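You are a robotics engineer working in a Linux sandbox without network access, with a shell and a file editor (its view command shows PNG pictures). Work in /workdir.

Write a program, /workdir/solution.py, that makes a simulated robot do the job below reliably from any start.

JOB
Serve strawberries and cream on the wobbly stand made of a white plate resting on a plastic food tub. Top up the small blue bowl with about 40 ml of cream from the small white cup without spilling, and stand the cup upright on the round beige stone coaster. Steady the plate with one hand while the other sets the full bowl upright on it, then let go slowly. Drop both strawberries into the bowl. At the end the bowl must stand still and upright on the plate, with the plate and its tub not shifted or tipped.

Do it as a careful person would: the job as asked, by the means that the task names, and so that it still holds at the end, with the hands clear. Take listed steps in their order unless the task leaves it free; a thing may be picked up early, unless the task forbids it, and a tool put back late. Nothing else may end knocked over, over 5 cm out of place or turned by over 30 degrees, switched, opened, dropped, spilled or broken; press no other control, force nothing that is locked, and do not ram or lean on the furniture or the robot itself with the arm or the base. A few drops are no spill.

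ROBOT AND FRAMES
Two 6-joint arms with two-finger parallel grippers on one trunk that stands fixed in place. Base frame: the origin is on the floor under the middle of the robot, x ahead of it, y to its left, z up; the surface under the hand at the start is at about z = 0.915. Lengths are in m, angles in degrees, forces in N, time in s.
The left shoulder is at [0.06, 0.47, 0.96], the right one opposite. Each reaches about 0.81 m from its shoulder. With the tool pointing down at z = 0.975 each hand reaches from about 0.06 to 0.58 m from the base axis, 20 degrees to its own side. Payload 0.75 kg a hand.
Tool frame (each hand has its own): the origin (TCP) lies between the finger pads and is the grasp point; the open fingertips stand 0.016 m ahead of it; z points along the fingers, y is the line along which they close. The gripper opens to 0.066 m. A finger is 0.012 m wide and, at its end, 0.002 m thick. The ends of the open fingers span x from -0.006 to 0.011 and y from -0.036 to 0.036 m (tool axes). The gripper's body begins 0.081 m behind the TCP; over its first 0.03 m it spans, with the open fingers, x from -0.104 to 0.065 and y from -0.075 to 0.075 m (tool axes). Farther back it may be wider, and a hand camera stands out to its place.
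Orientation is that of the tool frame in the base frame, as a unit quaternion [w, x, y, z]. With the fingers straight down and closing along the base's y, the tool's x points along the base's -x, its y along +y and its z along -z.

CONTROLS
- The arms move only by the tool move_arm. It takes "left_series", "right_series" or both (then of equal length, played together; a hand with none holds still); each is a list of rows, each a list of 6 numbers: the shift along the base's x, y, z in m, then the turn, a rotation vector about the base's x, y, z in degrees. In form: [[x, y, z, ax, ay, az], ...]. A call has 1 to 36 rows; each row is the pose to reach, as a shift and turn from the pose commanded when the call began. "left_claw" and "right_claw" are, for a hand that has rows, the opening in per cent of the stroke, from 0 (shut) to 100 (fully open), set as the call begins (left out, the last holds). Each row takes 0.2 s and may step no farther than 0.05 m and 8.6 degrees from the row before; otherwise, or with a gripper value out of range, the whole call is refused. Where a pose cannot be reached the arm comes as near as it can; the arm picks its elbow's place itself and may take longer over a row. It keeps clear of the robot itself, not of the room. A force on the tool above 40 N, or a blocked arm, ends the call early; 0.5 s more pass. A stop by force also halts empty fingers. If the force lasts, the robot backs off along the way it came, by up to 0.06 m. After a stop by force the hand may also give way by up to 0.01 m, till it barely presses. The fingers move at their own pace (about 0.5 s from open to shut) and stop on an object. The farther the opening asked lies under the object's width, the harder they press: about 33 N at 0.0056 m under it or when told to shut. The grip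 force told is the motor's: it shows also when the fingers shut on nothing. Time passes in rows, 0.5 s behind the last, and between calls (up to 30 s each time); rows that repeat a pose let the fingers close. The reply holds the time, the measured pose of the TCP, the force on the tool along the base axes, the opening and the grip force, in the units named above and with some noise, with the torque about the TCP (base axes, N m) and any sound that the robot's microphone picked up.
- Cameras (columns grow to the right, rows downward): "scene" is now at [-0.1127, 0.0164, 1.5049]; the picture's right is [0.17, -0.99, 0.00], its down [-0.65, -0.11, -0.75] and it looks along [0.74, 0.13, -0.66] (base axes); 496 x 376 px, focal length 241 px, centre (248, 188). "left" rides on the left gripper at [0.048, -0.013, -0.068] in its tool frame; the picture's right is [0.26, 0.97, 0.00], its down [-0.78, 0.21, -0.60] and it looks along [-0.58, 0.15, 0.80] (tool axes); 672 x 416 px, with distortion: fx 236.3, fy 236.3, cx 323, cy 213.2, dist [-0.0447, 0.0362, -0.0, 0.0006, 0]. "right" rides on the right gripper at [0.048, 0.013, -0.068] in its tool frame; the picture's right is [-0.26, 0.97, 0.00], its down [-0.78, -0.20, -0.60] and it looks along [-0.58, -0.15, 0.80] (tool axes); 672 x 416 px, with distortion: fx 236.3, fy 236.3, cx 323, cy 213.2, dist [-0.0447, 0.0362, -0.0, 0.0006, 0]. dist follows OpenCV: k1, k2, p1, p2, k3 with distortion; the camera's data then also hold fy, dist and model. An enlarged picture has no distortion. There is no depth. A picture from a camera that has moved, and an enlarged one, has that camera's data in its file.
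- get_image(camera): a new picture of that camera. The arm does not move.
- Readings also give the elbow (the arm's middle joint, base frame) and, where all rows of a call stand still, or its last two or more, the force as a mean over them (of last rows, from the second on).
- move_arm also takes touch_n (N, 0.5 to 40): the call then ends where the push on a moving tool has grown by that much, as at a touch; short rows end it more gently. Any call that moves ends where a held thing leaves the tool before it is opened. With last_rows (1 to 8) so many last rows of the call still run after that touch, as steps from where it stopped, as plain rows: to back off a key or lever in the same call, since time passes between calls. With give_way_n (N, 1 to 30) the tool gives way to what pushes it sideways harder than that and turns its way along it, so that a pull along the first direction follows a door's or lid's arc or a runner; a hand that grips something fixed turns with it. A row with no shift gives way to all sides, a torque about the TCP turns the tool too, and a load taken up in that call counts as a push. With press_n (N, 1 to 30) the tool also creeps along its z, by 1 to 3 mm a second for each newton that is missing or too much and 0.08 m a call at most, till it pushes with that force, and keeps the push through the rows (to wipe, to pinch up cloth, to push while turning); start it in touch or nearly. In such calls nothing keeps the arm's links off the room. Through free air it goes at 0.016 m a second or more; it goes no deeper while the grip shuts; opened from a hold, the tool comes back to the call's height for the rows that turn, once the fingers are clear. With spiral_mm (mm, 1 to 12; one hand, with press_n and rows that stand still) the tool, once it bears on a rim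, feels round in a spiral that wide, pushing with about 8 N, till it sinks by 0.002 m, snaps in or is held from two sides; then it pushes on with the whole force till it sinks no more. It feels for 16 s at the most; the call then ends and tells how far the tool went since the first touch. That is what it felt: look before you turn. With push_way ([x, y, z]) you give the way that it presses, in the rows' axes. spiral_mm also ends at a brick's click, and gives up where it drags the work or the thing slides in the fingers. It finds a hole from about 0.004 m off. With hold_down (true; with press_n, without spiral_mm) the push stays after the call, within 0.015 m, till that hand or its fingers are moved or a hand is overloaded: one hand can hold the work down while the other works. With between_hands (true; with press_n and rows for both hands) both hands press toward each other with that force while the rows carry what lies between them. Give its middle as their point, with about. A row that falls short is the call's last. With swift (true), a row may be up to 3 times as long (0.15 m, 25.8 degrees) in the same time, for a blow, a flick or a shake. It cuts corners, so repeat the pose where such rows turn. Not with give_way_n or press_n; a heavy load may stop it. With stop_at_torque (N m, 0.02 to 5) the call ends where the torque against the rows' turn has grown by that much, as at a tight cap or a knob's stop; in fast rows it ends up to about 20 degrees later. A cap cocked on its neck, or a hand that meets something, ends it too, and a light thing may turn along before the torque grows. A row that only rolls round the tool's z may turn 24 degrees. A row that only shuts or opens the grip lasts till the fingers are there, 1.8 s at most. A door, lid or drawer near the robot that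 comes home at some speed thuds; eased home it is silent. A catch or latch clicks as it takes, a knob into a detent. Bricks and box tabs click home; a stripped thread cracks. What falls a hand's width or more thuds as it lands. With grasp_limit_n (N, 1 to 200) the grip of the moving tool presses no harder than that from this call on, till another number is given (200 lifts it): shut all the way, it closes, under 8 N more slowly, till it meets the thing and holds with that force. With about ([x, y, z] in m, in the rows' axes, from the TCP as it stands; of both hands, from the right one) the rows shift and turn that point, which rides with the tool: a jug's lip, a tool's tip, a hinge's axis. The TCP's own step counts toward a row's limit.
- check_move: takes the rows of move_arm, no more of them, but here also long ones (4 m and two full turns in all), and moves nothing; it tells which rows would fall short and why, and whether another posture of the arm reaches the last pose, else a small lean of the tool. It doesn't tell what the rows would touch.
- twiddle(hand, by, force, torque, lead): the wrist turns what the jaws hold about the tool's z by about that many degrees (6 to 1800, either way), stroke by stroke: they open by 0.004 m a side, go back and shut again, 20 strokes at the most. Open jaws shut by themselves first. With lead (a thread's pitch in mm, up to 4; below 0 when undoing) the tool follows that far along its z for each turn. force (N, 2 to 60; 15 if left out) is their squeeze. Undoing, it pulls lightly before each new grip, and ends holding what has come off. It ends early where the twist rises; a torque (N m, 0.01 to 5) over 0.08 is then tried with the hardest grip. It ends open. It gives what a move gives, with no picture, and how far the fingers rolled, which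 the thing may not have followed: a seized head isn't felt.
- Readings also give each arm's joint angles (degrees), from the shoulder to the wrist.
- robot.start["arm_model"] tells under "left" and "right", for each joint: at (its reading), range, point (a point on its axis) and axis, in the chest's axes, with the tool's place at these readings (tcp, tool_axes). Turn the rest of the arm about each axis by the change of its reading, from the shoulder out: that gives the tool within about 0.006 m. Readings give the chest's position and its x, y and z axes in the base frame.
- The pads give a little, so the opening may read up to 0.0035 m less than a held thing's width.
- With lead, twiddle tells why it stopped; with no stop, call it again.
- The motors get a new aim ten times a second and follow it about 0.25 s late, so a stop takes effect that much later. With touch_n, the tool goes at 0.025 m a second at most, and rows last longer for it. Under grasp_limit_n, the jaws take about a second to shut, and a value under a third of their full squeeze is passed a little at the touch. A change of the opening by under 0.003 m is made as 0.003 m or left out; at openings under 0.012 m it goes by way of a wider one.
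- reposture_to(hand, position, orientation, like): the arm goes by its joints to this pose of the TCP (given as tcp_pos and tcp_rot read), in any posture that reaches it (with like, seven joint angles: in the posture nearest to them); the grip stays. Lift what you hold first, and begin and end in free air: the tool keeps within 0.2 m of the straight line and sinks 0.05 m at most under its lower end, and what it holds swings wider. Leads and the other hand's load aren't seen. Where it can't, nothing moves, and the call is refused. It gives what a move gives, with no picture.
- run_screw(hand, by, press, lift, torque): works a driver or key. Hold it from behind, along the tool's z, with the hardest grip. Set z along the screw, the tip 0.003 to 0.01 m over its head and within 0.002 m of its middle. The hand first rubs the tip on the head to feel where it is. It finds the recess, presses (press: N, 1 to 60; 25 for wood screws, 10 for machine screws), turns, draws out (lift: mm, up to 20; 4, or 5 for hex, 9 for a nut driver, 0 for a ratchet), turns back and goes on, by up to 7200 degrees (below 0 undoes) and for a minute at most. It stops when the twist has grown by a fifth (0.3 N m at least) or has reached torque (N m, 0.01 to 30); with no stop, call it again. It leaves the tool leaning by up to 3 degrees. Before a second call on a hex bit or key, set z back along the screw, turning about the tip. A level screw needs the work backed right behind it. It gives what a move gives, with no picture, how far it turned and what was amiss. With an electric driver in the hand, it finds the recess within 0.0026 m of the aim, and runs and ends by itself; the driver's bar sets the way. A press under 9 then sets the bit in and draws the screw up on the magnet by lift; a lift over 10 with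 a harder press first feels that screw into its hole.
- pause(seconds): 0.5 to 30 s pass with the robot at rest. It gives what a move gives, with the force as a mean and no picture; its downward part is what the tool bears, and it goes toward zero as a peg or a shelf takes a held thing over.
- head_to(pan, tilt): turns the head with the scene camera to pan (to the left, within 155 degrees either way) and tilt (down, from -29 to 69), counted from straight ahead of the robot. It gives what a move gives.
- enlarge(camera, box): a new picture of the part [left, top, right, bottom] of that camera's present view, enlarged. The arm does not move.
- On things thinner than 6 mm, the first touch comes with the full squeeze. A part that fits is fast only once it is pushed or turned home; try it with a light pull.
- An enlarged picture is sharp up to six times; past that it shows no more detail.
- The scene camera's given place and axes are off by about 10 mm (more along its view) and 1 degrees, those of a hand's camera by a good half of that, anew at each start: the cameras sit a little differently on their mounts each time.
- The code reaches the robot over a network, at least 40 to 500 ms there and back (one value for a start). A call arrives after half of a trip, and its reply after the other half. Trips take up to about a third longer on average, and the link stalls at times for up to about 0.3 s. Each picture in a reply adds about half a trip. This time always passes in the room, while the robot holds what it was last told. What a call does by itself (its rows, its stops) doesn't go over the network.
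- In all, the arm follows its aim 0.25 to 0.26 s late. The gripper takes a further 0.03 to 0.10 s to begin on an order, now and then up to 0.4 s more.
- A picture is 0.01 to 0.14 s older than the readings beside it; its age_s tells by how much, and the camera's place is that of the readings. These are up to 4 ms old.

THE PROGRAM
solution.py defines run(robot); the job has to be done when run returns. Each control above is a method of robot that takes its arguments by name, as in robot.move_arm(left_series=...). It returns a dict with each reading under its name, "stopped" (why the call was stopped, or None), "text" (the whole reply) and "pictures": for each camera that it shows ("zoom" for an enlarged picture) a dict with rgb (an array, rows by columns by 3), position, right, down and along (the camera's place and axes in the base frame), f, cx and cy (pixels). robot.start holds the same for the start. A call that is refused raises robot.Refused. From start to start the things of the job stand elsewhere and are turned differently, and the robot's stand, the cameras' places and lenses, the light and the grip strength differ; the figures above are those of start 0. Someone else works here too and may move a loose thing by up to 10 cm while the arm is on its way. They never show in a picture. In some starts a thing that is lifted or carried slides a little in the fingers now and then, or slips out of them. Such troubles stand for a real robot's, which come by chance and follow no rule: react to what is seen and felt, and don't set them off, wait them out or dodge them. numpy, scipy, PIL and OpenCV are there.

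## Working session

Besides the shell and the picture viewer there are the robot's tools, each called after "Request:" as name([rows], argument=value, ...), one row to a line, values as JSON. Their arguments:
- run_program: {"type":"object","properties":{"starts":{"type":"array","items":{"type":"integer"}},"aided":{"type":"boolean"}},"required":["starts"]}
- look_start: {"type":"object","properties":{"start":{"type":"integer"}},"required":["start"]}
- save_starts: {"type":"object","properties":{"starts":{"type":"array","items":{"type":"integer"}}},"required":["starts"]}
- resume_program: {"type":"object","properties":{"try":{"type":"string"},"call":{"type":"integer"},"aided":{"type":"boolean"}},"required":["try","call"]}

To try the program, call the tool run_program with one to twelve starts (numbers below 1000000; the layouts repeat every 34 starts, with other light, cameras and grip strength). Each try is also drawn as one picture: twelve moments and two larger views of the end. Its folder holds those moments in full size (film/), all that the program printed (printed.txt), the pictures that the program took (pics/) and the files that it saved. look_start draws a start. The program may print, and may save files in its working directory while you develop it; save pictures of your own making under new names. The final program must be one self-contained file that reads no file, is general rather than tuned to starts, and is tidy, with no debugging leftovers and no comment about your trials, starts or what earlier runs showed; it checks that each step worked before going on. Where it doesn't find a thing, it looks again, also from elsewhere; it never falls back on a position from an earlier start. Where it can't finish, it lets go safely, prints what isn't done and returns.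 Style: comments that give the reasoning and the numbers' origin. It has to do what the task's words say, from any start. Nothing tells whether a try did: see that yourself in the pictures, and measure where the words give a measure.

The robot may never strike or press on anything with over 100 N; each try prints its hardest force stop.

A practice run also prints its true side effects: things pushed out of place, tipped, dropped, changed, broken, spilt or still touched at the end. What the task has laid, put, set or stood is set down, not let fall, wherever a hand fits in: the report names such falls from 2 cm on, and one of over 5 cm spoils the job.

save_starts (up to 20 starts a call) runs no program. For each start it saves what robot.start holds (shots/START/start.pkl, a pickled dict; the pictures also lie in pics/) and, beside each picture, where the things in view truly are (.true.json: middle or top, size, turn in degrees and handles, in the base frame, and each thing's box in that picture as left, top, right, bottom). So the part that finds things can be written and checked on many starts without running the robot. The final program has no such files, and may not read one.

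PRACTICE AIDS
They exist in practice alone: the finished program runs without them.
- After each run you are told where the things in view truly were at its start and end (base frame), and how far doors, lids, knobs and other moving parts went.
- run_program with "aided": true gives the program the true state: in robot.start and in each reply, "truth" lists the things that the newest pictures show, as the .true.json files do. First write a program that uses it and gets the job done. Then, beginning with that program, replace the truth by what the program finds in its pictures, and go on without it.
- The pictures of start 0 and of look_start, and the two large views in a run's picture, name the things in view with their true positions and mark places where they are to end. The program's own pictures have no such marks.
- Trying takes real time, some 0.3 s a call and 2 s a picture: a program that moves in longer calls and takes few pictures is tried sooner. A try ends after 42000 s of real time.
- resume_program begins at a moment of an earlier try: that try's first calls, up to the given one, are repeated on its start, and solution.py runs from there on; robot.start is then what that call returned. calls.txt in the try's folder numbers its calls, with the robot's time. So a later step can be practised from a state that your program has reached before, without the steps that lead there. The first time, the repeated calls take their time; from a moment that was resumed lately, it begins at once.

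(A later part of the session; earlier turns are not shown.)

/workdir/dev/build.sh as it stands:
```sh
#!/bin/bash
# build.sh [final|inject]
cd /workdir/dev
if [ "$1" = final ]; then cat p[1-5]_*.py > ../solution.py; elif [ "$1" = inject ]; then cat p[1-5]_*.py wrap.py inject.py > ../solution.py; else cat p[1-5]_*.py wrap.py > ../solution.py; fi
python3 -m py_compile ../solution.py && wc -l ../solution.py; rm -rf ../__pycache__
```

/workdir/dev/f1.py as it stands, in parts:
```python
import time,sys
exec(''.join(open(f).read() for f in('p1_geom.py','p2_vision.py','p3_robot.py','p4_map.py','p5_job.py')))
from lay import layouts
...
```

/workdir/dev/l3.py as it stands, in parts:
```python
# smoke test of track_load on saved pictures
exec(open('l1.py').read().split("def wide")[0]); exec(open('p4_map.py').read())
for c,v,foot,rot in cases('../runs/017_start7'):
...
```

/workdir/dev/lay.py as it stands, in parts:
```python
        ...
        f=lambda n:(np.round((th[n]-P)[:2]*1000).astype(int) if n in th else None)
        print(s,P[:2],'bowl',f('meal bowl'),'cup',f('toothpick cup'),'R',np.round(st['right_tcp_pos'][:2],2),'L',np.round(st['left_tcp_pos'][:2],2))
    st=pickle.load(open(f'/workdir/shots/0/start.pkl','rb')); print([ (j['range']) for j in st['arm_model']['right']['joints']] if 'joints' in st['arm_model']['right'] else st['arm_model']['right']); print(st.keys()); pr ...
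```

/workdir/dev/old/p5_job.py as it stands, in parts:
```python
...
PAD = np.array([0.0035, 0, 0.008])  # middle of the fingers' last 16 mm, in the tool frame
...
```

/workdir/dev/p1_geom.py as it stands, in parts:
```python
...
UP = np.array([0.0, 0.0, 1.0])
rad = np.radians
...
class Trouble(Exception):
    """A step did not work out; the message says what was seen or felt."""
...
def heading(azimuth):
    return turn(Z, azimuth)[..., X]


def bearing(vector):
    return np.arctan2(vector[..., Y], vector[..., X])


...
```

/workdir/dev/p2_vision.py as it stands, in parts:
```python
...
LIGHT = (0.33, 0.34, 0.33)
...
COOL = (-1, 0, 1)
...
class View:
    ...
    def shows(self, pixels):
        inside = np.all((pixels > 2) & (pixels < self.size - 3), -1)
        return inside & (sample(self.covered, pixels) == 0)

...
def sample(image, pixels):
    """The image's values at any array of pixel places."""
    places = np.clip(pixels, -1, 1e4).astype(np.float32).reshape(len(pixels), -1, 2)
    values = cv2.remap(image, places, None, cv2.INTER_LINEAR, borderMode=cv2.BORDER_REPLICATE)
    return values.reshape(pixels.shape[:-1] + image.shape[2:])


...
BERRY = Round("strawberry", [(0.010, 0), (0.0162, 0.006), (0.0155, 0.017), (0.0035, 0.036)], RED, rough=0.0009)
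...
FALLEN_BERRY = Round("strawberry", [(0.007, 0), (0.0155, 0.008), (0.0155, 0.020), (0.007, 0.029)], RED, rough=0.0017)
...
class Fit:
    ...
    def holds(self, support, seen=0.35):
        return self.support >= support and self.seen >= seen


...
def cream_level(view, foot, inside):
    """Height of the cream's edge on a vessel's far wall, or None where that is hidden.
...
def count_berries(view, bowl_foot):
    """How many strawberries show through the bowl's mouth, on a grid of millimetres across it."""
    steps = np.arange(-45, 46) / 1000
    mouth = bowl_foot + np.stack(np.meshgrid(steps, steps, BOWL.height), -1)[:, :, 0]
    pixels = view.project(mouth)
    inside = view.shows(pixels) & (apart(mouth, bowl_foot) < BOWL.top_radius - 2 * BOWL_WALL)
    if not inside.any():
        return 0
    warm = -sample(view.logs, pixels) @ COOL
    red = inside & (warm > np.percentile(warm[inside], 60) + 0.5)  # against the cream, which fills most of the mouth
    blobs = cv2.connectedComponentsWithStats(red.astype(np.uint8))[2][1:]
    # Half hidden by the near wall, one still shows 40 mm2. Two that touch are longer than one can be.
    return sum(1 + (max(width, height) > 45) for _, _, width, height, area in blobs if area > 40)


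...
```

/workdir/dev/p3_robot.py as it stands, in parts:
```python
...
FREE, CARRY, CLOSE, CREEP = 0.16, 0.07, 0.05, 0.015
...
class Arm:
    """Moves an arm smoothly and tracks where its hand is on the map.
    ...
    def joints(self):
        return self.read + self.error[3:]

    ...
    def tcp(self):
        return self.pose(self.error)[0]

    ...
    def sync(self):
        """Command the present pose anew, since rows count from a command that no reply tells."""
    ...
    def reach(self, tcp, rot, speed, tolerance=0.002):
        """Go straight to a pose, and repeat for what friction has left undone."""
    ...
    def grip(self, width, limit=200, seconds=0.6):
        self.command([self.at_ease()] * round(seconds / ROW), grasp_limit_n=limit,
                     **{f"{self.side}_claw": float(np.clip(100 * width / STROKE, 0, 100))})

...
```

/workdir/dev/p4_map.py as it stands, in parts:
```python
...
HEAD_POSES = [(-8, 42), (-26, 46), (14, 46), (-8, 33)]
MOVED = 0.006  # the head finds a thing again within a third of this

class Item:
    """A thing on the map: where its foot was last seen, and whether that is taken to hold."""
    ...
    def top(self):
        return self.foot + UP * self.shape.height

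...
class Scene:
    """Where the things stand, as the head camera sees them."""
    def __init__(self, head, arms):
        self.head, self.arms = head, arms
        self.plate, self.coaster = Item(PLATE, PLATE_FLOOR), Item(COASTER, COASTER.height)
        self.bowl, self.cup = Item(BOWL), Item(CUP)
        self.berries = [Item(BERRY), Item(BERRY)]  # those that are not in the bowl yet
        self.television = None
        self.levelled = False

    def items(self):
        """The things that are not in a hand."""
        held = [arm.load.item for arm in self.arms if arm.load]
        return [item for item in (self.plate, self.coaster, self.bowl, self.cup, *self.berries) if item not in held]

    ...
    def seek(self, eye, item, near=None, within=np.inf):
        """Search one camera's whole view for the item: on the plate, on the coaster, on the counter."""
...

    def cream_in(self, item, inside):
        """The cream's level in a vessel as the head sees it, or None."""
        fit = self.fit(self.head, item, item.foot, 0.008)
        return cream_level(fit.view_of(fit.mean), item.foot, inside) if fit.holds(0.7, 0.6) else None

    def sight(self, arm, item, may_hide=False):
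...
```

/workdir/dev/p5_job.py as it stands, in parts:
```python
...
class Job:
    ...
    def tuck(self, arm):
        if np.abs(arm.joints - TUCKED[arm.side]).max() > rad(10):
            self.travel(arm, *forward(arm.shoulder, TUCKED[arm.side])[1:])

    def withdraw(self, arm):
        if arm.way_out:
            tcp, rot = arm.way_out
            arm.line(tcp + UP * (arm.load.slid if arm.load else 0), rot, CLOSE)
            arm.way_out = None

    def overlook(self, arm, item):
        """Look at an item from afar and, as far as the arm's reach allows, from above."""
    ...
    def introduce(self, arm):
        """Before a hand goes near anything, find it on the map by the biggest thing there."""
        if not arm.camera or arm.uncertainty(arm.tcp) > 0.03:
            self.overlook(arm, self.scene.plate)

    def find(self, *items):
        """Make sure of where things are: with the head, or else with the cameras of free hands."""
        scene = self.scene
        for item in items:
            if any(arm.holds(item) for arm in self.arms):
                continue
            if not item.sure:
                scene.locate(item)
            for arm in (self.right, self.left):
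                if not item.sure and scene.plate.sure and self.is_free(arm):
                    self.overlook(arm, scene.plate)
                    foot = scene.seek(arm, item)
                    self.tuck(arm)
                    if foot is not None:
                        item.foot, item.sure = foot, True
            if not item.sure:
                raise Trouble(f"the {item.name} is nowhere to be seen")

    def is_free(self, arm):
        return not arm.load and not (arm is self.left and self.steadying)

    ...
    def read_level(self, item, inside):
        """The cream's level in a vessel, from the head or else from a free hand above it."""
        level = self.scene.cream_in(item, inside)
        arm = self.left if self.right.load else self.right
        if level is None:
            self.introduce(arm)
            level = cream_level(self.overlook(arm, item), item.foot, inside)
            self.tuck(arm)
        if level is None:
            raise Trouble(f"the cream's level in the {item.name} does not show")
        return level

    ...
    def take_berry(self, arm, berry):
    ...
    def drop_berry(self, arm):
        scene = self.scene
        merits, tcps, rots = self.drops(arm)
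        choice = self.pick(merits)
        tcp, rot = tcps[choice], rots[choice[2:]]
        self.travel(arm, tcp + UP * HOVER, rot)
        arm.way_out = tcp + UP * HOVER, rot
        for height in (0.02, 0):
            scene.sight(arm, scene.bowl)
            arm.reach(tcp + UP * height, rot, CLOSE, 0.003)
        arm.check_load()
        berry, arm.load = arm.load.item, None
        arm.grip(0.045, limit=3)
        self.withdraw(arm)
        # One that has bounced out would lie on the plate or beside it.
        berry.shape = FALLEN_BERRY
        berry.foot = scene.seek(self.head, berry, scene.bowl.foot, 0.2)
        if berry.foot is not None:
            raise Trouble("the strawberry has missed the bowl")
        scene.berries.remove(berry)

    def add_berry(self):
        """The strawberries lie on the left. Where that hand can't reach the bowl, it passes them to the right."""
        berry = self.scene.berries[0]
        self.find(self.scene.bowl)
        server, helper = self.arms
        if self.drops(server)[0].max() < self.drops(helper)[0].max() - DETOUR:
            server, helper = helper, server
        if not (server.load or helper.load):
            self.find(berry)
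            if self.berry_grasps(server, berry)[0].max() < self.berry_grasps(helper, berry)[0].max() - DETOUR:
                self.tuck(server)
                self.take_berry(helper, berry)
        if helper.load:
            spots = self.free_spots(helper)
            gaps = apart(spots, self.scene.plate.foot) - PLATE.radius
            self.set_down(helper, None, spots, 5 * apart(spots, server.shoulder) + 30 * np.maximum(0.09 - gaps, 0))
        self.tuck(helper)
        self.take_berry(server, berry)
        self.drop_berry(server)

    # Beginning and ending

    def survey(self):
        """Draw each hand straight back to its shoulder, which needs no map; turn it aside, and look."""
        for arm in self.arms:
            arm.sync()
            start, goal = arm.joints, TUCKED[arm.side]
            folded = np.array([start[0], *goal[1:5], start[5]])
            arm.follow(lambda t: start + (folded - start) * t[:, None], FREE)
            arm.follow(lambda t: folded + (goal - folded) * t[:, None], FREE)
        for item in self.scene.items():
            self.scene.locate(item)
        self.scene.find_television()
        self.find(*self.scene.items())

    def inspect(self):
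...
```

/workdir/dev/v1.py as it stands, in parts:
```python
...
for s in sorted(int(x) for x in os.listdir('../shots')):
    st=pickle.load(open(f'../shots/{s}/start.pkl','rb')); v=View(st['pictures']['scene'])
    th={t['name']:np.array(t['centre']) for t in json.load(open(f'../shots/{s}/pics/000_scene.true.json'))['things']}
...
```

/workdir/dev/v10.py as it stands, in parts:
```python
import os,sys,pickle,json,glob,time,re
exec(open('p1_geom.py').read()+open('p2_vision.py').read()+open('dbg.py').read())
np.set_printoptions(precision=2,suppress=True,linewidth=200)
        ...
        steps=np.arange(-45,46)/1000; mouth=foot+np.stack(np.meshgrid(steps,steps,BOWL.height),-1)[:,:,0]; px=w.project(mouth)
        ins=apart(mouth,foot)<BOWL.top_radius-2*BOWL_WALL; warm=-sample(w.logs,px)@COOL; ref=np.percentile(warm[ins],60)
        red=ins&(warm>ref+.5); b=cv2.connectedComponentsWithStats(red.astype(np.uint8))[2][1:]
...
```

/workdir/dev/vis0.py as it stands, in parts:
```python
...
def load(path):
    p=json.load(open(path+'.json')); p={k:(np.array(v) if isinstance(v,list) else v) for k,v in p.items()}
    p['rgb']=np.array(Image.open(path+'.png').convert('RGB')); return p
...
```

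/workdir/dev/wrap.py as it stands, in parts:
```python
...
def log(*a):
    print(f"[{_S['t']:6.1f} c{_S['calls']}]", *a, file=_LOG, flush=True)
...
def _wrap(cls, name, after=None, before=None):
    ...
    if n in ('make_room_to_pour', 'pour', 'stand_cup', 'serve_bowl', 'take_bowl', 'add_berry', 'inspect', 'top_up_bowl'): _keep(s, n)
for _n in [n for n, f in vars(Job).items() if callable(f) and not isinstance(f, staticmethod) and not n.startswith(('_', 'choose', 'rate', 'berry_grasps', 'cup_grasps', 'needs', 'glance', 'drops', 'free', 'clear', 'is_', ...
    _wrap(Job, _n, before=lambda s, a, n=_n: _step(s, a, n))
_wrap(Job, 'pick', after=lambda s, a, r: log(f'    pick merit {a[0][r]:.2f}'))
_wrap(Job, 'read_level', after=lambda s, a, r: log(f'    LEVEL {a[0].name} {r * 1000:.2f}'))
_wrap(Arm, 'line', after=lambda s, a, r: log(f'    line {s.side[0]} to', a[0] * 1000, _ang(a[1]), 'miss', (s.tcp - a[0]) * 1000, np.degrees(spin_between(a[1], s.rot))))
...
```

View /workdir/pics/a.png

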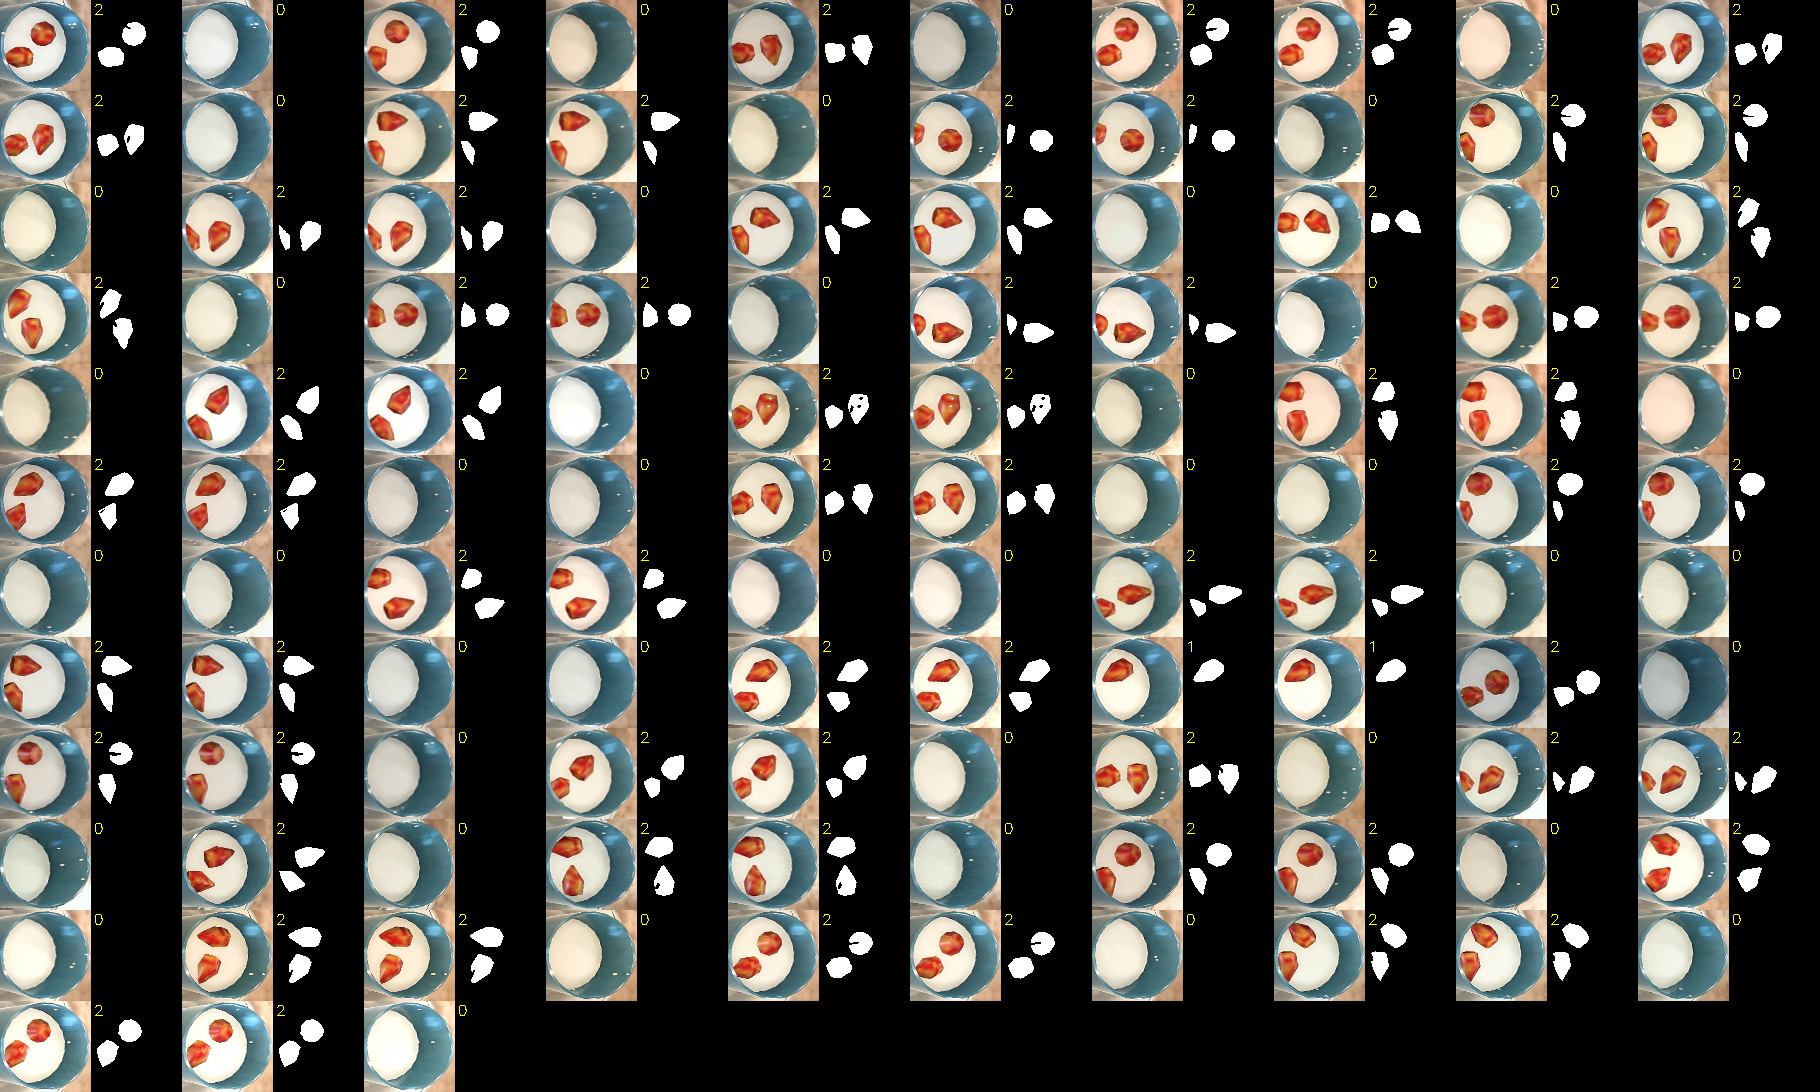

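```bash
cd /workdir/dev; python3 - <<'E'
def sub(f,a,b,n=1):
    s=open(f).read(); assert s.count(a)==n,(f,a,s.count(a)); open(f,'w').write(s.replace(a,b))
sub('p2_vision.py','''    warm = -sample(view.logs, pixels) @ COOL
    red = inside & (warm > np.percentile(warm[inside], 60) + 0.5)  # against the cream, which fills most of the mouth
    blobs = cv2.connectedComponentsWithStats(red.astype(np.uint8))[2][1:]
    # Half hidden by the near wall, one still shows 40 mm2. Two that touch are longer than one can be.
    return sum(1 + (max(width, height) > 45) for _, _, width, height, area in blobs if area > 40)
''','''    light, cool = (sample(view.logs, pixels) @ colour for colour in (LIGHT, COOL))
    cream = inside & (light >= np.percentile(light[inside], 75))
    red = inside & (cool < np.median(cool[cream]) - 0.4)
    blobs = cv2.connectedComponentsWithStats(red.astype(np.uint8))[2][1:]
    # Behind the near wall, one still shows over 100 square millimetres; two that touch are longer than one.
    return sum(1 + (max(width, height) > 45) for _, _, width, height, area in blobs if area > 60)
''')
sub('p4_map.py','''    def cream_in(self, item, inside):
        """The cream's level in a vessel as the head sees it, or None."""
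        fit = self.fit(self.head, item, item.foot, 0.008)
        return cream_level(fit.view_of(fit.mean), item.foot, inside) if fit.holds(0.7, 0.6) else None
''','''    def portrait(self, item):
        """The head's enlarged picture of an item, placed to match its outline; None where it hardly shows."""
        fit = self.fit(self.head, item, item.foot, 0.008)
        return fit.view_of(fit.mean) if fit.holds(0.7, 0.6) else None
''')
sub('p5_job.py','''    def is_free(self, arm):''','''    def look_into(self, vessel, read):
        """What `read` makes of a picture of the vessel: the head's, or else a free hand's from above."""
        view = self.scene.portrait(vessel)
        result = view and read(view)
        if not result:
            arm = self.left if self.right.load else self.right
            self.introduce(arm)
            result = read(self.overlook(arm, vessel))
            self.tuck(arm)
        return result

    def is_held(self, item):
        return any(arm.holds(item) for arm in self.arms)

    def is_free(self, arm):''')
sub('p5_job.py','''            if any(arm.holds(item) for arm in self.arms):
                continue
''','''            if self.is_held(item):
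                continue
''')
sub('p5_job.py','''        """The cream's level in a vessel, from the head or else from a free hand above it."""
        level = self.scene.cream_in(item, inside)
        arm = self.left if self.right.load else self.right
        if level is None:
            self.introduce(arm)
            level = cream_level(self.overlook(arm, item), item.foot, inside)
            self.tuck(arm)
        if level is None:
''','''        level = self.look_into(item, lambda view: cream_level(view, item.foot, inside))
        if level is None:
''')
sub('p5_job.py','''        berry, arm.load = arm.load.item, None
        arm.grip(0.045, limit=3)
        self.withdraw(arm)
        # One that has bounced out would lie on the plate or beside it.
        berry.shape = FALLEN_BERRY
        berry.foot = scene.seek(self.head, berry, scene.bowl.foot, 0.2)
        if berry.foot is not None:
            raise Trouble("the strawberry has missed the bowl")
        scene.berries.remove(berry)

    def add_berry(self):
        """The strawberries lie on the left. Where that hand can't reach the bowl, it passes them to the right."""
        berry = self.scene.berries[0]
        self.find(self.scene.bowl)
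        server, helper = self.arms
''','''        arm.load.item.shape, arm.load = FALLEN_BERRY, None
        arm.grip(0.045, limit=3)
        self.withdraw(arm)
        self.tuck(arm)

    def bring_berry(self, berry):
        """The strawberries lie on the left. Where that hand can't reach the bowl, it passes them to the right."""
        server, helper = self.arms
''')
sub('p5_job.py','''        self.take_berry(server, berry)
        self.drop_berry(server)
''','''        self.take_berry(server, berry)
        self.drop_berry(server)

    def add_berry(self):
        bowl, outside = self.scene.bowl, self.scene.berries
        berry, before = outside[0], BERRIES - len(outside)

        def has_arrived():
            return self.look_into(bowl, lambda view: count_berries(view, bowl.foot) > before)

        self.find(bowl)
        # One that is neither held nor on the map may have slipped from the fingers over the bowl.
        if berry.foot is not None or self.is_held(berry) or not has_arrived():
            self.bring_berry(berry)
            if not has_arrived():
                raise Trouble("the strawberry does not show in the bowl")
        outside.remove(berry)
''')
sub('p4_map.py','''self.berries = [Item(BERRY), Item(BERRY)]  # those''','''self.berries = [Item(BERRY) for _ in range(BERRIES)]  # those''')
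sub('p4_map.py','''MOVED = 0.006''','''BERRIES = 2
MOVED = 0.006''')
sub('wrap.py',"'berry_grasps', 'cup_grasps',","'berry_grasps', 'look_into', 'cup_grasps',")
sub('wrap.py',"_wrap(Job, 'read_level'","_wrap(Job, 'look_into', after=lambda s, a, r: log('    look_into', a[0].name, r))\n_wrap(Job, 'read_level'")
E
sed -i 's/ref=np.percentile(warm\[ins\],60)/li=sample(w.logs,px)@LIGHT; ref=np.median(warm[ins\&(li>=np.percentile(li[ins],75))])-.1/' v10.py; python3 v10.py | tr '|' '\n' | grep -v start | awk '{print $1}' | sort | uniq -c;  python3 v10.py | grep -o "([0-9]*, [0-9]*)" | tr -d '(),' | sort -k2 -n | sed -n '1,4p;$p'
cat > inject.py <<'E'

# ---- DEV ONLY: forces the recovery paths that runs have not used yet ----
_I = dict(todo=set())
_PLANS = [['cup_high'], ['bowl_high'], ['blind_head', 'early_drop'], ['give_up_cup'], ['cup_high', 'blind_head'], ['bowl_high', 'early_drop'], ['give_up_bowl'], ['stop_in_pour', 'on_plate']]
def _inj_setup(job):
    import os, fcntl
    with open('/tmp/inject_count', 'a+') as f:
        fcntl.flock(f, fcntl.LOCK_EX); f.seek(0); k = len(f.read()); f.write('x')
    st = job.robot.start
    k = k if k else int(abs(sum(st['right_joint angles']) * 10 + sum(st['left_joint angles']) * 1000))
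    _I['todo'] = set(_PLANS[k % len(_PLANS)])
    log('INJECT plan', sorted(_I['todo'])); print('INJECT', sorted(_I['todo']))
def _once(key):
    if key in _I['todo']:
        _I['todo'].discard(key); log('INJECT', key); return True
def _in(name):
    f = sys._getframe(1)
    while f:
        if f.f_code.co_name == name: return f
        f = f.f_back
_clasp, _hold, _portrait, _check, _sight, _send = Arm.clasp, Arm.hold, Scene.portrait, Arm.check_load, Scene.sight, Arm.send
def clasp(self, limit, seconds):
    # a grasp that is higher than the program believes stands in for a slide
    _I['up'] = 0.013 if _in('take_cup') and _once('cup_high') else 0.009 if _in('take_bowl') and _once('bowl_high') else 0
    if _I['up']: self.reach(self.tcp + UP * _I['up'], self.rot, CREEP)
    _clasp(self, limit, seconds)
def hold(self, item, azimuth):
    _hold(self, item, azimuth)
    if _I['up']:
        self.load.foot = self.load.foot + UP * _I['up'] @ self.rot; self.load.first_depth = self.load.depth
def portrait(self, item):
    return None if 'blind_head' in _I['todo'] else _portrait(self, item)
def sight(self, arm, item, **k):
    if _in('drop_berry') and arm.load and arm.tcp[Z] < self.bowl.top[Z] + 0.04 and _once('early_drop'):
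        arm.grip(0.045, limit=3); arm.grip(0, limit=3, seconds=3)
    if _in('drop_berry') and arm.load and 'on_plate' in _I['todo'] and _once('on_plate'):
        back = self.plate.foot + 0.064 * heading(bearing(arm.shoulder - self.plate.foot) - rad(50)) + UP * 0.10
        t, r = arm.tcp, arm.rot
        arm.reach(back - arm.rot @ PAD, r, CLOSE); arm.grip(0.045, limit=3); arm.grip(0, limit=3, seconds=3); arm.reach(t, r, CLOSE)
    if 'give_up_cup' in _I['todo'] and _in('pour') or 'give_up_bowl' in _I['todo'] and _in('set_down') and item is self.plate:
        raise Trouble('injected')
    return _sight(self, arm, item, **k)
def send(self, joints, learn=True):
    if len(joints) == 34 and sys._getframe(1).f_code.co_name == 'pour' and _once('stop_in_pour'):
        _send(self, joints[:11], learn); self.sync(); raise Trouble('injected stop')
    _send(self, joints, learn)
Arm.clasp, Arm.hold, Scene.portrait, Scene.sight, Arm.send = clasp, hold, portrait, sight, send
_wrap(Job, 'survey', before=lambda s, a: _inj_setup(s))
E
cp old/c14/inject.py old/inject_moves.py; rm -f /tmp/inject_count; ./build.sh inject
```

```text
     43 0
      2 1
     68 2
20 127
20 130
21 145
21 146
32 502
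2119 ../solution.py
```

```bash
cd /workdir/dev; python3 - <<'E'
import pickle
plans={2:['cup_high'],3:['bowl_high'],4:['blind_head','early_drop'],5:['give_up_cup'],6:['cup_high','blind_head'],9:['bowl_high','early_drop'],12:['give_up_bowl'],13:['stop_in_pour','on_plate'],18:[],33:['cup_high','bowl_high']}
T={}
for s,p in plans.items():
    st=pickle.load(open(f'../shots/{s}/start.pkl','rb')); T[tuple(st['right_tcp_pos'])+tuple(st['left_tcp_pos'])]=p
s=open('inject.py').read()
a=s.index('_PLANS ='); b=s.index("    log('INJECT plan'")
s=s[:a]+f"_PLANS = {T!r}\n"+'''def _inj_setup(job):
    st = job.robot.start; sig = np.r_[st['right_tcp_pos'], st['left_tcp_pos']]
    _I['todo'] = set(_PLANS[min(_PLANS, key=lambda k: np.abs(sig - k).sum())])
'''+s[b:]
open('inject.py','w').write(s)
E
./build.sh inject
```

```text
2115 ../solution.py
```

Request:
run_program(starts=[2,3,4,5,6,9,12,13,18,33], aided=true)

```text
start 2: the program ran to its end; ended at 484 s after 279 calls; force stops 0; side effects: none; picture: runs/020_start2/film.png
truly, at the start (base frame, m): toothpick cup middle [0.585, -0.354, 0.94], turned 4.0 degrees; meal bowl middle [0.429, -0.225, 0.945], turned 5.0 degrees; sandstone coaster middle [0.57, -0.17, 0.918], turned 90.0 degrees; side plate middle [0.41, -0.04, 0.988], turned 90.0 degrees; hulled strawberry middle [0.37, 0.32, 0.933], turned 90.0 degrees; hulled strawberry middle [0.4, 0.2, 0.933], turned 90.0 degrees; television plug middle [0.305, -0.724, 0.994], turned -180.0 degrees; television middle [0.411, -0.635, 1.093], turned 90.0 degrees; bread roll middle [0.448, 0.53, 0.962]; coupon book middle [0.455, 0.565, 0.937], turned 74.0 degrees; crossword book middle [0.45, 0.535, 0.921], turned 78.0 degrees; television cord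 middle [0.336, -0.592, 0.933]; soda maker middle [0.472, -1.04, 1.12], turned 90.0 degrees
truly, at the end (base frame, m): toothpick cup middle [0.583, -0.168, 0.947], turned 71.0 degrees; meal bowl middle [0.411, -0.038, 1.013], turned 20.0 degrees; sandstone coaster middle [0.57, -0.17, 0.918], turned 90.0 degrees; side plate middle [0.41, -0.04, 0.988], turned 90.0 degrees; hulled strawberry middle [0.411, -0.023, 1.016], turned 29.0 degrees; hulled strawberry middle [0.42, -0.057, 1.016], turned 113.0 degrees; television middle [0.411, -0.635, 1.093], turned 90.0 degrees; television cord middle [0.336, -0.592, 0.933]; television plug middle [0.305, -0.724, 0.994], turned -180.0 degrees; bread roll middle [0.448, 0.53, 0.962]; coupon book middle [0.455, 0.565, 0.937], turned 74.0 degrees; crossword book middle [0.45, 0.535, 0.921], turned 78.0 degrees
truly, parts that move: television power button slides from 0 (shut) to 2 (open) mm: -0 at the start, -0 to -0 on the way, -0 at the end; island linen top drawer slides from 0 (shut) to 400 (open) mm: 0 at the start, 0 to 0 on the way, 0 at the end; remote power button slides from 0 (shut) to 2 (open) mm: -0 at the start, -0 to -0 on the way, -0 at the end; island pan drawer slides from 0 (shut) to 400 (open) mm: 0 at the start, 0 to 0 on the way, 0 at the end
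INJECT ['cup_high']
Trouble: the cup has slid in the fingers.
Poured 39 ml of cream.
The strawberries and cream are served.

start 3: the program ran to its end; ended at 430 s after 261 calls; force stops 0; side effects: none; picture: runs/020_start3/film.png
truly, at the start (base frame, m): toothpick cup middle [0.561, -0.246, 0.94], turned 55.0 degrees; meal bowl middle [0.424, -0.156, 0.945], turned 121.0 degrees; sandstone coaster middle [0.57, -0.12, 0.918], turned 90.0 degrees; side plate middle [0.41, 0.01, 0.988], turned 90.0 degrees; hulled strawberry middle [0.37, 0.37, 0.933], turned 90.0 degrees; hulled strawberry middle [0.4, 0.25, 0.933], turned 90.0 degrees; television plug middle [0.305, -0.673, 0.994], turned -180.0 degrees; television middle [0.41, -0.585, 1.093], turned 90.0 degrees; television cord middle [0.336, -0.541, 0.933]; food tub middle [0.41, 0.01, 0.945], turned 90.0 degrees; soda maker middle [0.473, -0.99, 1.12], turned 90.0 degrees; wrapped straw middle [0.57, 0.19, 0.918], turned 82.0 degrees
truly, at the end (base frame, m): toothpick cup middle [0.577, -0.128, 0.947], turned 97.0 degrees; meal bowl middle [0.414, 0.016, 1.013], turned 154.0 degrees; sandstone coaster middle [0.57, -0.12, 0.918], turned 90.0 degrees; side plate middle [0.411, 0.012, 0.988], turned 90.0 degrees; hulled strawberry middle [0.431, 0.006, 1.011], turned 92.0 degrees; hulled strawberry middle [0.397, 0.018, 1.016], turned 41.0 degrees; television middle [0.41, -0.585, 1.093], turned 90.0 degrees; television plug middle [0.305, -0.673, 0.994], turned -180.0 degrees; television cord middle [0.336, -0.541, 0.933]; bread roll middle [0.448, 0.58, 0.962]; crossword book middle [0.45, 0.585, 0.921], turned 78.0 degrees; coupon book middle [0.455, 0.615, 0.937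], turned 74.0 degrees
truly, parts that move: television power button slides from 0 (shut) to 2 (open) mm: -0 at the start, -0 to -0 on the way, -0 at the end; island linen top drawer slides from 0 (shut) to 400 (open) mm: 0 at the start, 0 to 0 on the way, 0 at the end; island pan drawer slides from 0 (shut) to 400 (open) mm: 0 at the start, 0 to 0 on the way, 0 at the end
INJECT ['bowl_high']
Poured 40 ml of cream.
Trouble: the bowl has slid in the fingers.
The strawberries and cream are served.

start 4: the program ran to its end; ended at 299 s after 199 calls; force stops 0; side effects: meal cup is still touched; picture: runs/020_start4/film.png
truly, at the start (base frame, m): toothpick cup middle [0.66, -0.402, 0.94], turned -15.0 degrees; meal bowl middle [0.499, -0.292, 0.945], turned -80.0 degrees; sandstone coaster middle [0.67, -0.22, 0.918], turned 90.0 degrees; side plate middle [0.51, -0.09, 0.988], turned 90.0 degrees; hulled strawberry middle [0.47, 0.27, 0.933], turned 90.0 degrees; hulled strawberry middle [0.5, 0.15, 0.933], turned 90.0 degrees; television plug middle [0.405, -0.774, 0.994], turned -180.0 degrees; television middle [0.51, -0.685, 1.093], turned 90.0 degrees; bread roll middle [0.548, 0.48, 0.962]; coupon book middle [0.555, 0.515, 0.937], turned 74.0 degrees; crossword book middle [0.55, 0.485, 0.921], turned 78.0 degrees; television cord middle [0.436, -0.642, 0.933]
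truly, at the end (base frame, m): toothpick cup middle [0.673, -0.219, 0.947], turned 59.0 degrees; meal bowl middle [0.489, -0.296, 0.957], turned -77.0 degrees; sandstone coaster middle [0.67, -0.22, 0.918], turned 90.0 degrees; side plate middle [0.51, -0.089, 0.988], turned 90.0 degrees; hulled strawberry middle [0.47, 0.27, 0.933], turned 90.0 degrees; hulled strawberry middle [0.5, 0.15, 0.933], turned 90.0 degrees; television power button middle [0.51, -0.394, 1.005], slid to -0.0 (shut 0.0, open 0.002); lid middle [0.51, -0.089, 0.973], turned 90.0 degrees; food tub middle [0.51, -0.089, 0.945], turned 90.0 degrees; island linen top drawer middle [0.59, -0.5, 0.735], slid to 0.0 (shut 0.0, open 0.4); bread roll middle [0.548, 0.48, 0.962]; back scratcher middle [0.785, -0.484, 0.94], turned 91.0 degrees; coupon book middle [0.555, 0.515, 0.937], turned 74.0 degrees; crossword book middle [0.55, 0.485, 0.921], turned 78.0 degrees; wrapped straw middle [0.67, 0.09, 0.918], turned 82.0 degrees; television middle [0.51, -0.685, 1.093], turned 90.0 degrees
truly, parts that move: television power button slides from 0 (shut) to 2 (open) mm: -0 at the start, -0 to -0 on the way, -0 at the end; island linen top drawer slides from 0 (shut) to 400 (open) mm: 0 at the start, 0 to 0 on the way, 0 at the end; remote power button slides from 0 (shut) to 2 (open) mm: -0 at the start, -0 to -0 on the way, -0 at the end; island pan drawer slides from 0 (shut) to 400 (open) mm: 0 at the start, 0 to 0 on the way, 0 at the end
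INJECT ['blind_head', 'early_drop']
Poured 44 ml of cream.
Trouble: row 1 steps farther than a row can; nothing moved.
Trouble: row 1 steps farther than a row can; nothing moved.
Trouble: row 1 steps farther than a row can; nothing moved.
Trouble: row 1 steps farther than a row can; nothing moved.
Trouble: row 1 steps farther than a row can; nothing moved.
Trouble: row 1 steps farther than a row can; nothing moved.
Trouble: row 1 steps farther than a row can; nothing moved.
Trouble: row 1 steps farther than a row can; nothing moved.
Trouble: row 1 steps farther than a row can; nothing moved.
Trouble: row 1 steps farther than a row can; nothing moved.
Trouble: row 1 steps farther than a row can; nothing moved.
Trouble: row 1 steps farther than a row can; nothing moved.
Not done: setting the bowl on the plate, dropping the first strawberry in, dropping the second strawberry in, checking the result.

start 5: the program ran to its end; ended at 298 s after 193 calls; force stops 0; side effects: none; picture: runs/020_start5/film.png
truly, at the start (base frame, m): toothpick cup middle [0.718, -0.394, 0.94], turned -7.0 degrees; meal bowl middle [0.547, -0.28, 0.945], turned 118.0 degrees; sandstone coaster middle [0.67, -0.22, 0.918], turned 90.0 degrees; side plate middle [0.51, -0.09, 0.988], turned 90.0 degrees; hulled strawberry middle [0.47, 0.27, 0.933], turned 90.0 degrees; hulled strawberry middle [0.5, 0.15, 0.933], turned 90.0 degrees; television plug middle [0.405, -0.774, 0.994], turned -180.0 degrees; television middle [0.51, -0.685, 1.093], turned 90.0 degrees; bread roll middle [0.548, 0.48, 0.962]; television cord middle [0.436, -0.642, 0.933]; coupon book middle [0.555, 0.515, 0.937], turned 74.0 degrees; crossword book middle [0.55, 0.485, 0.921],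 turned 78.0 degrees
truly, at the end (base frame, m): toothpick cup middle [0.624, -0.331, 0.94], turned -24.0 degrees; meal bowl middle [0.487, -0.25, 0.945], turned 125.0 degrees; sandstone coaster middle [0.67, -0.22, 0.918], turned 90.0 degrees; side plate middle [0.51, -0.09, 0.988], turned 90.0 degrees; hulled strawberry middle [0.47, 0.27, 0.933], turned 90.0 degrees; hulled strawberry middle [0.5, 0.15, 0.933], turned 90.0 degrees; television cord middle [0.436, -0.642, 0.933]; television middle [0.51, -0.685, 1.093], turned 90.0 degrees; television plug middle [0.405, -0.774, 0.994], turned -180.0 degrees; bread roll middle [0.548, 0.48, 0.962]; coupon book middle [0.555, 0.515, 0.937], turned 74.0 degrees; crossword book middle [0.55, 0.485, 0.921], turned 78.0 degrees; lid middle [0.585, -0.7, 1.001], turned 90.0 degrees
truly, parts that move: television power button slides from 0 (shut) to 2 (open) mm: -0 at the start, -0 to -0 on the way, -0 at the end; island linen top drawer slides from 0 (shut) to 400 (open) mm: 0 at the start, 0 to 0 on the way, 0 at the end
INJECT ['give_up_cup']
Trouble: injected.
Trouble: injected.
Trouble: injected.
Trouble: injected.
Trouble: injected.
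Trouble: injected.
Not done: topping up the bowl, standing the cup on the coaster, setting the bowl on the plate, dropping the first strawberry in, dropping the second strawberry in, checking the result.

start 6: the program ran to its end; ended at 639 s after 400 calls; force stops 0; side effects: none; picture: runs/020_start6/film.png
truly, at the start (base frame, m): toothpick cup middle [0.604, -0.42, 0.94], turned 16.0 degrees; meal bowl middle [0.451, -0.335, 0.945], turned -102.0 degrees; sandstone coaster middle [0.67, -0.32, 0.918], turned 90.0 degrees; side plate middle [0.51, -0.19, 0.988], turned 90.0 degrees; hulled strawberry middle [0.47, 0.17, 0.933], turned 90.0 degrees; hulled strawberry middle [0.5, 0.05, 0.933], turned 90.0 degrees; bread roll middle [0.548, 0.38, 0.962]; coupon book middle [0.555, 0.415, 0.937], turned 74.0 degrees; crossword book middle [0.55, 0.385, 0.921], turned 78.0 degrees; food tub middle [0.51, -0.19, 0.945], turned 90.0 degrees
truly, at the end (base frame, m): toothpick cup middle [0.672, -0.32, 0.947], turned 84.0 degrees; meal bowl middle [0.506, -0.188, 1.013], turned -86.0 degrees; sandstone coaster middle [0.67, -0.32, 0.918], turned 90.0 degrees; side plate middle [0.509, -0.189, 0.988], turned 90.0 degrees; hulled strawberry middle [0.522, -0.18, 1.017], turned 84.0 degrees; hulled strawberry middle [0.497, -0.203, 1.017], turned 43.0 degrees; television cord middle [0.436, -0.741, 0.933]; television middle [0.51, -0.785, 1.093], turned 90.0 degrees; bread roll middle [0.548, 0.38, 0.962]; coupon book middle [0.555, 0.415, 0.937], turned 74.0 degrees; crossword book middle [0.55, 0.385, 0.921], turned 78.0 degrees; television plug middle [0.405, -0.873, 0.994], turned -180.0 degrees
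truly, parts that move: television power button slides from 0 (shut) to 2 (open) mm: -0 at the start, -0 to -0 on the way, -0 at the end; island linen top drawer slides from 0 (shut) to 400 (open) mm: 0 at the start, 0 to 0 on the way, 0 at the end; island pan drawer slides from 0 (shut) to 400 (open) mm: 0 at the start, 0 to 0 on the way, 0 at the end
INJECT ['blind_head', 'cup_high']
Trouble: the cup has slid in the fingers.
Poured 41 ml of cream.
Trouble: the strawberry has been moved.
The strawberries and cream are served.

start 9: the program ran to its end; ended at 465 s after 286 calls; force stops 0; side effects: none; picture: runs/020_start9/film.png
truly, at the start (base frame, m): toothpick cup middle [0.6, -0.34, 0.94], turned -22.0 degrees; meal bowl middle [0.42, -0.296, 0.945], turned 103.0 degrees; sandstone coaster middle [0.67, -0.22, 0.918], turned 90.0 degrees; side plate middle [0.51, -0.09, 0.988], turned 90.0 degrees; hulled strawberry middle [0.47, 0.27, 0.933], turned 90.0 degrees; hulled strawberry middle [0.5, 0.15, 0.933], turned 90.0 degrees; bread roll middle [0.548, 0.48, 0.962]; television power button middle [0.51, -0.394, 1.005], slid to -0.0 (shut 0.0, open 0.002); coupon book middle [0.555, 0.515, 0.937], turned 74.0 degrees; food tub middle [0.51, -0.09, 0.945], turned 90.0 degrees; crossword book middle [0.55, 0.485, 0.921], turned 78.0 degrees
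truly, at the end (base frame, m): toothpick cup middle [0.673, -0.22, 0.947], turned 61.0 degrees; meal bowl middle [0.512, -0.086, 1.013], turned -157.0 degrees; sandstone coaster middle [0.67, -0.22, 0.918], turned 90.0 degrees; side plate middle [0.51, -0.089, 0.988], turned 90.0 degrees; hulled strawberry middle [0.529, -0.095, 1.011], turned 37.0 degrees; hulled strawberry middle [0.495, -0.091, 1.017], turned 74.0 degrees; television cord middle [0.436, -0.642, 0.933]; television middle [0.51, -0.685, 1.093], turned 90.0 degrees; bread roll middle [0.548, 0.48, 0.962]; coupon book middle [0.555, 0.515, 0.937], turned 74.0 degrees; crossword book middle [0.55, 0.485, 0.921], turned 78.0 degrees
truly, parts that move: television power button slides from 0 (shut) to 2 (open) mm: -0 at the start, -0 to -0 on the way, -0 at the end; island linen top drawer slides from 0 (shut) to 400 (open) mm: 0 at the start, 0 to 0 on the way, 0 at the end; island pan drawer slides from 0 (shut) to 400 (open) mm: 0 at the start, 0 to 0 on the way, 0 at the end
INJECT ['bowl_high', 'early_drop']
Poured 40 ml of cream.
Trouble: the bowl has slid in the fingers.
Trouble: the strawberry is not in the hand.
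The strawberries and cream are served.

start 12: the program ran to its end; ended at 430 s after 240 calls; force stops 0; side effects: none; picture: runs/020_start12/film.png
truly, at the start (base frame, m): toothpick cup middle [0.589, -0.252, 0.94], turned -54.0 degrees; meal bowl middle [0.401, -0.124, 0.945], turned 178.0 degrees; sandstone coaster middle [0.57, -0.12, 0.918], turned 90.0 degrees; side plate middle [0.41, 0.01, 0.988], turned 90.0 degrees; hulled strawberry middle [0.37, 0.37, 0.933], turned 90.0 degrees; hulled strawberry middle [0.4, 0.25, 0.933], turned 90.0 degrees; television plug middle [0.305, -0.673, 0.994], turned -180.0 degrees; television middle [0.412, -0.585, 1.093], turned 90.0 degrees; bread roll middle [0.448, 0.58, 0.962]; television cord middle [0.336, -0.542, 0.933]; crossword book middle [0.45, 0.585, 0.921], turned 78.0 degrees; coupon book middle [0.455, 0.615, 0.937], turned 74.0 degrees; soda maker middle [0.473, -0.99, 1.12], turned 90.0 degrees
truly, at the end (base frame, m): toothpick cup middle [0.572, -0.12, 0.947], turned 12.0 degrees; meal bowl middle [0.432, -0.146, 0.945], turned 177.0 degrees; sandstone coaster middle [0.57, -0.12, 0.918], turned 90.0 degrees; side plate middle [0.411, 0.011, 0.988], turned 90.0 degrees; hulled strawberry middle [0.37, 0.37, 0.933], turned 90.0 degrees; hulled strawberry middle [0.4, 0.25, 0.933], turned 90.0 degrees; television middle [0.412, -0.585, 1.093], turned 90.0 degrees; television plug middle [0.305, -0.673, 0.994], turned -180.0 degrees; television cord middle [0.336, -0.542, 0.933]; bread roll middle [0.448, 0.58, 0.962]; crossword book middle [0.45, 0.585, 0.921], turned 78.0 degrees; coupon book middle [0.455, 0.615, 0.937], turned 74.0 degrees
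truly, parts that move: television power button slides from 0 (shut) to 2 (open) mm: -0 at the start, -0 to -0 on the way, -0 at the end; island linen top drawer slides from 0 (shut) to 400 (open) mm: 0 at the start, 0 to 0 on the way, 0 at the end; island pan drawer slides from 0 (shut) to 400 (open) mm: 0 at the start, 0 to 0 on the way, 0 at the end
INJECT ['give_up_bowl']
Poured 39 ml of cream.
Trouble: injected.
Trouble: injected.
Trouble: injected.
Trouble: injected.
Trouble: injected.
Trouble: injected.
Not done: setting the bowl on the plate, dropping the first strawberry in, dropping the second strawberry in, checking the result.

start 13: the program ran to its end; ended at 437 s after 266 calls; force stops 0; side effects: none; picture: runs/020_start13/film.png
truly, at the start (base frame, m): toothpick cup middle [0.611, -0.333, 0.94], turned 11.0 degrees; meal bowl middle [0.419, -0.321, 0.945], turned 130.0 degrees; sandstone coaster middle [0.67, -0.22, 0.918], turned 90.0 degrees; side plate middle [0.51, -0.09, 0.988], turned 90.0 degrees; hulled strawberry middle [0.47, 0.27, 0.933], turned 90.0 degrees; hulled strawberry middle [0.5, 0.15, 0.933], turned 90.0 degrees; lid middle [0.51, -0.09, 0.973], turned 90.0 degrees; bread roll middle [0.548, 0.48, 0.962]; food tub middle [0.51, -0.09, 0.945], turned 90.0 degrees; coupon book middle [0.555, 0.515, 0.937], turned 74.0 degrees; crossword book middle [0.55, 0.485, 0.921], turned 78.0 degrees
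truly, at the end (base frame, m): toothpick cup middle [0.672, -0.221, 0.947], turned 89.0 degrees; meal bowl middle [0.513, -0.091, 1.013], turned 145.0 degrees; sandstone coaster middle [0.67, -0.22, 0.918], turned 90.0 degrees; side plate middle [0.51, -0.088, 0.988], turned 90.0 degrees; hulled strawberry middle [0.52, -0.039, 1.004], turned 67.0 degrees; hulled strawberry middle [0.5, 0.15, 0.933], turned 90.0 degrees; television cord middle [0.436, -0.642, 0.933]; television middle [0.51, -0.685, 1.093], turned 90.0 degrees; bread roll middle [0.548, 0.48, 0.962]; coupon book middle [0.555, 0.515, 0.937], turned 74.0 degrees; crossword book middle [0.55, 0.485, 0.921], turned 78.0 degrees
truly, parts that move: television power button slides from 0 (shut) to 2 (open) mm: -0 at the start, -0 to -0 on the way, -0 at the end; island linen top drawer slides from 0 (shut) to 400 (open) mm: 0 at the start, 0 to 0 on the way, 0 at the end; island pan drawer slides from 0 (shut) to 400 (open) mm: 0 at the start, 0 to 0 on the way, 0 at the end
INJECT ['on_plate', 'stop_in_pour']
Trouble: injected stop.
Poured 42 ml of cream.
Trouble: the strawberry is not in the hand.
Trouble: there is no room for the hand.
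Trouble: there is no room for the hand.
Trouble: there is no room for the hand.
Trouble: there is no room for the hand.
Trouble: there is no room for the hand.
Not done: dropping the first strawberry in, dropping the second strawberry in, checking the result.

start 18: the program ran to its end; ended at 423 s after 218 calls; force stops 0; side effects: none; picture: runs/020_start18/film.png
truly, at the start (base frame, m): toothpick cup middle [0.575, -0.379, 0.94], turned -4.0 degrees; meal bowl middle [0.402, -0.295, 0.945], turned 7.0 degrees; sandstone coaster middle [0.57, -0.22, 0.918], turned 90.0 degrees; side plate middle [0.41, -0.09, 0.988], turned 90.0 degrees; hulled strawberry middle [0.37, 0.27, 0.933], turned 90.0 degrees; hulled strawberry middle [0.4, 0.15, 0.933], turned 90.0 degrees; bread roll middle [0.448, 0.48, 0.962]; coupon book middle [0.455, 0.515, 0.937], turned 74.0 degrees; crossword book middle [0.45, 0.485, 0.921], turned 78.0 degrees; food tub middle [0.41, -0.09, 0.945], turned 90.0 degrees
truly, at the end (base frame, m): toothpick cup middle [0.572, -0.221, 0.947], turned 76.0 degrees; meal bowl middle [0.409, -0.088, 1.013], turned 24.0 degrees; sandstone coaster middle [0.57, -0.22, 0.918], turned 90.0 degrees; side plate middle [0.409, -0.089, 0.988], turned 90.0 degrees; hulled strawberry middle [0.398, -0.07, 1.016], turned 85.0 degrees; hulled strawberry middle [0.412, -0.104, 1.016], turned 29.0 degrees; television middle [0.41, -0.685, 1.093], turned 90.0 degrees; television cord middle [0.336, -0.642, 0.933]; bread roll middle [0.448, 0.48, 0.962]; television plug middle [0.305, -0.774, 0.994], turned -180.0 degrees; coupon book middle [0.455, 0.515, 0.937], turned 74.0 degrees; crossword book middle [0.45, 0.485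, 0.921], turned 78.0 degrees
truly, parts that move: television power button slides from 0 (shut) to 2 (open) mm: -0 at the start, -0 to -0 on the way, -0 at the end; island linen top drawer slides from 0 (shut) to 400 (open) mm: 0 at the start, 0 to 0 on the way, 0 at the end; island pan drawer slides from 0 (shut) to 400 (open) mm: 0 at the start, 0 to 0 on the way, 0 at the end
INJECT []
Poured 40 ml of cream.
The strawberries and cream are served.

start 33: the program ran to its end; ended at 608 s after 332 calls; force stops 0; side effects: none; picture: runs/020_start33/film.png
truly, at the start (base frame, m): toothpick cup middle [0.608, -0.373, 0.94], turned -32.0 degrees; meal bowl middle [0.413, -0.18, 0.945], turned 74.0 degrees; sandstone coaster middle [0.57, -0.17, 0.918], turned 90.0 degrees; side plate middle [0.41, -0.04, 0.988], turned 90.0 degrees; hulled strawberry middle [0.37, 0.32, 0.933], turned 90.0 degrees; hulled strawberry middle [0.4, 0.2, 0.933], turned 90.0 degrees; bread roll middle [0.448, 0.53, 0.962]; coupon book middle [0.455, 0.565, 0.937], turned 74.0 degrees; crossword book middle [0.45, 0.535, 0.921], turned 78.0 degrees; lid middle [0.41, -0.04, 0.973], turned 90.0 degrees; food tub middle [0.41, -0.04, 0.945], turned 90.0 degrees
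truly, at the end (base frame, m): toothpick cup middle [0.572, -0.168, 0.947], turned 45.0 degrees; meal bowl middle [0.408, -0.039, 1.013], turned 129.0 degrees; sandstone coaster middle [0.57, -0.17, 0.918], turned 90.0 degrees; side plate middle [0.41, -0.04, 0.988], turned 90.0 degrees; hulled strawberry middle [0.404, -0.019, 1.017], turned 57.0 degrees; hulled strawberry middle [0.414, -0.051, 1.017], turned 64.0 degrees; television middle [0.41, -0.635, 1.093], turned 90.0 degrees; television cord middle [0.336, -0.592, 0.933]; television plug middle [0.305, -0.724, 0.994], turned -180.0 degrees; bread roll middle [0.448, 0.53, 0.962]; coupon book middle [0.455, 0.565, 0.937], turned 74.0 degrees; crossword book middle [0.45, 0.535, 0.921], turned 78.0 degrees
truly, parts that move: television power button slides from 0 (shut) to 2 (open) mm: -0 at the start, -0 to -0 on the way, -0 at the end; island linen top drawer slides from 0 (shut) to 400 (open) mm: 0 at the start, 0 to 0 on the way, 0 at the end; remote power button slides from 0 (shut) to 2 (open) mm: -0 at the start, -0 to -0 on the way, -0 at the end; island pan drawer slides from 0 (shut) to 400 (open) mm: 0 at the start, 0 to 0 on the way, 0 at the end
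INJECT ['bowl_high', 'cup_high']
Trouble: there is no room for the hand.
Trouble: the cup has slid in the fingers.
Poured 41 ml of cream.
Trouble: the bowl has slid in the fingers.
The strawberries and cream are served.
```

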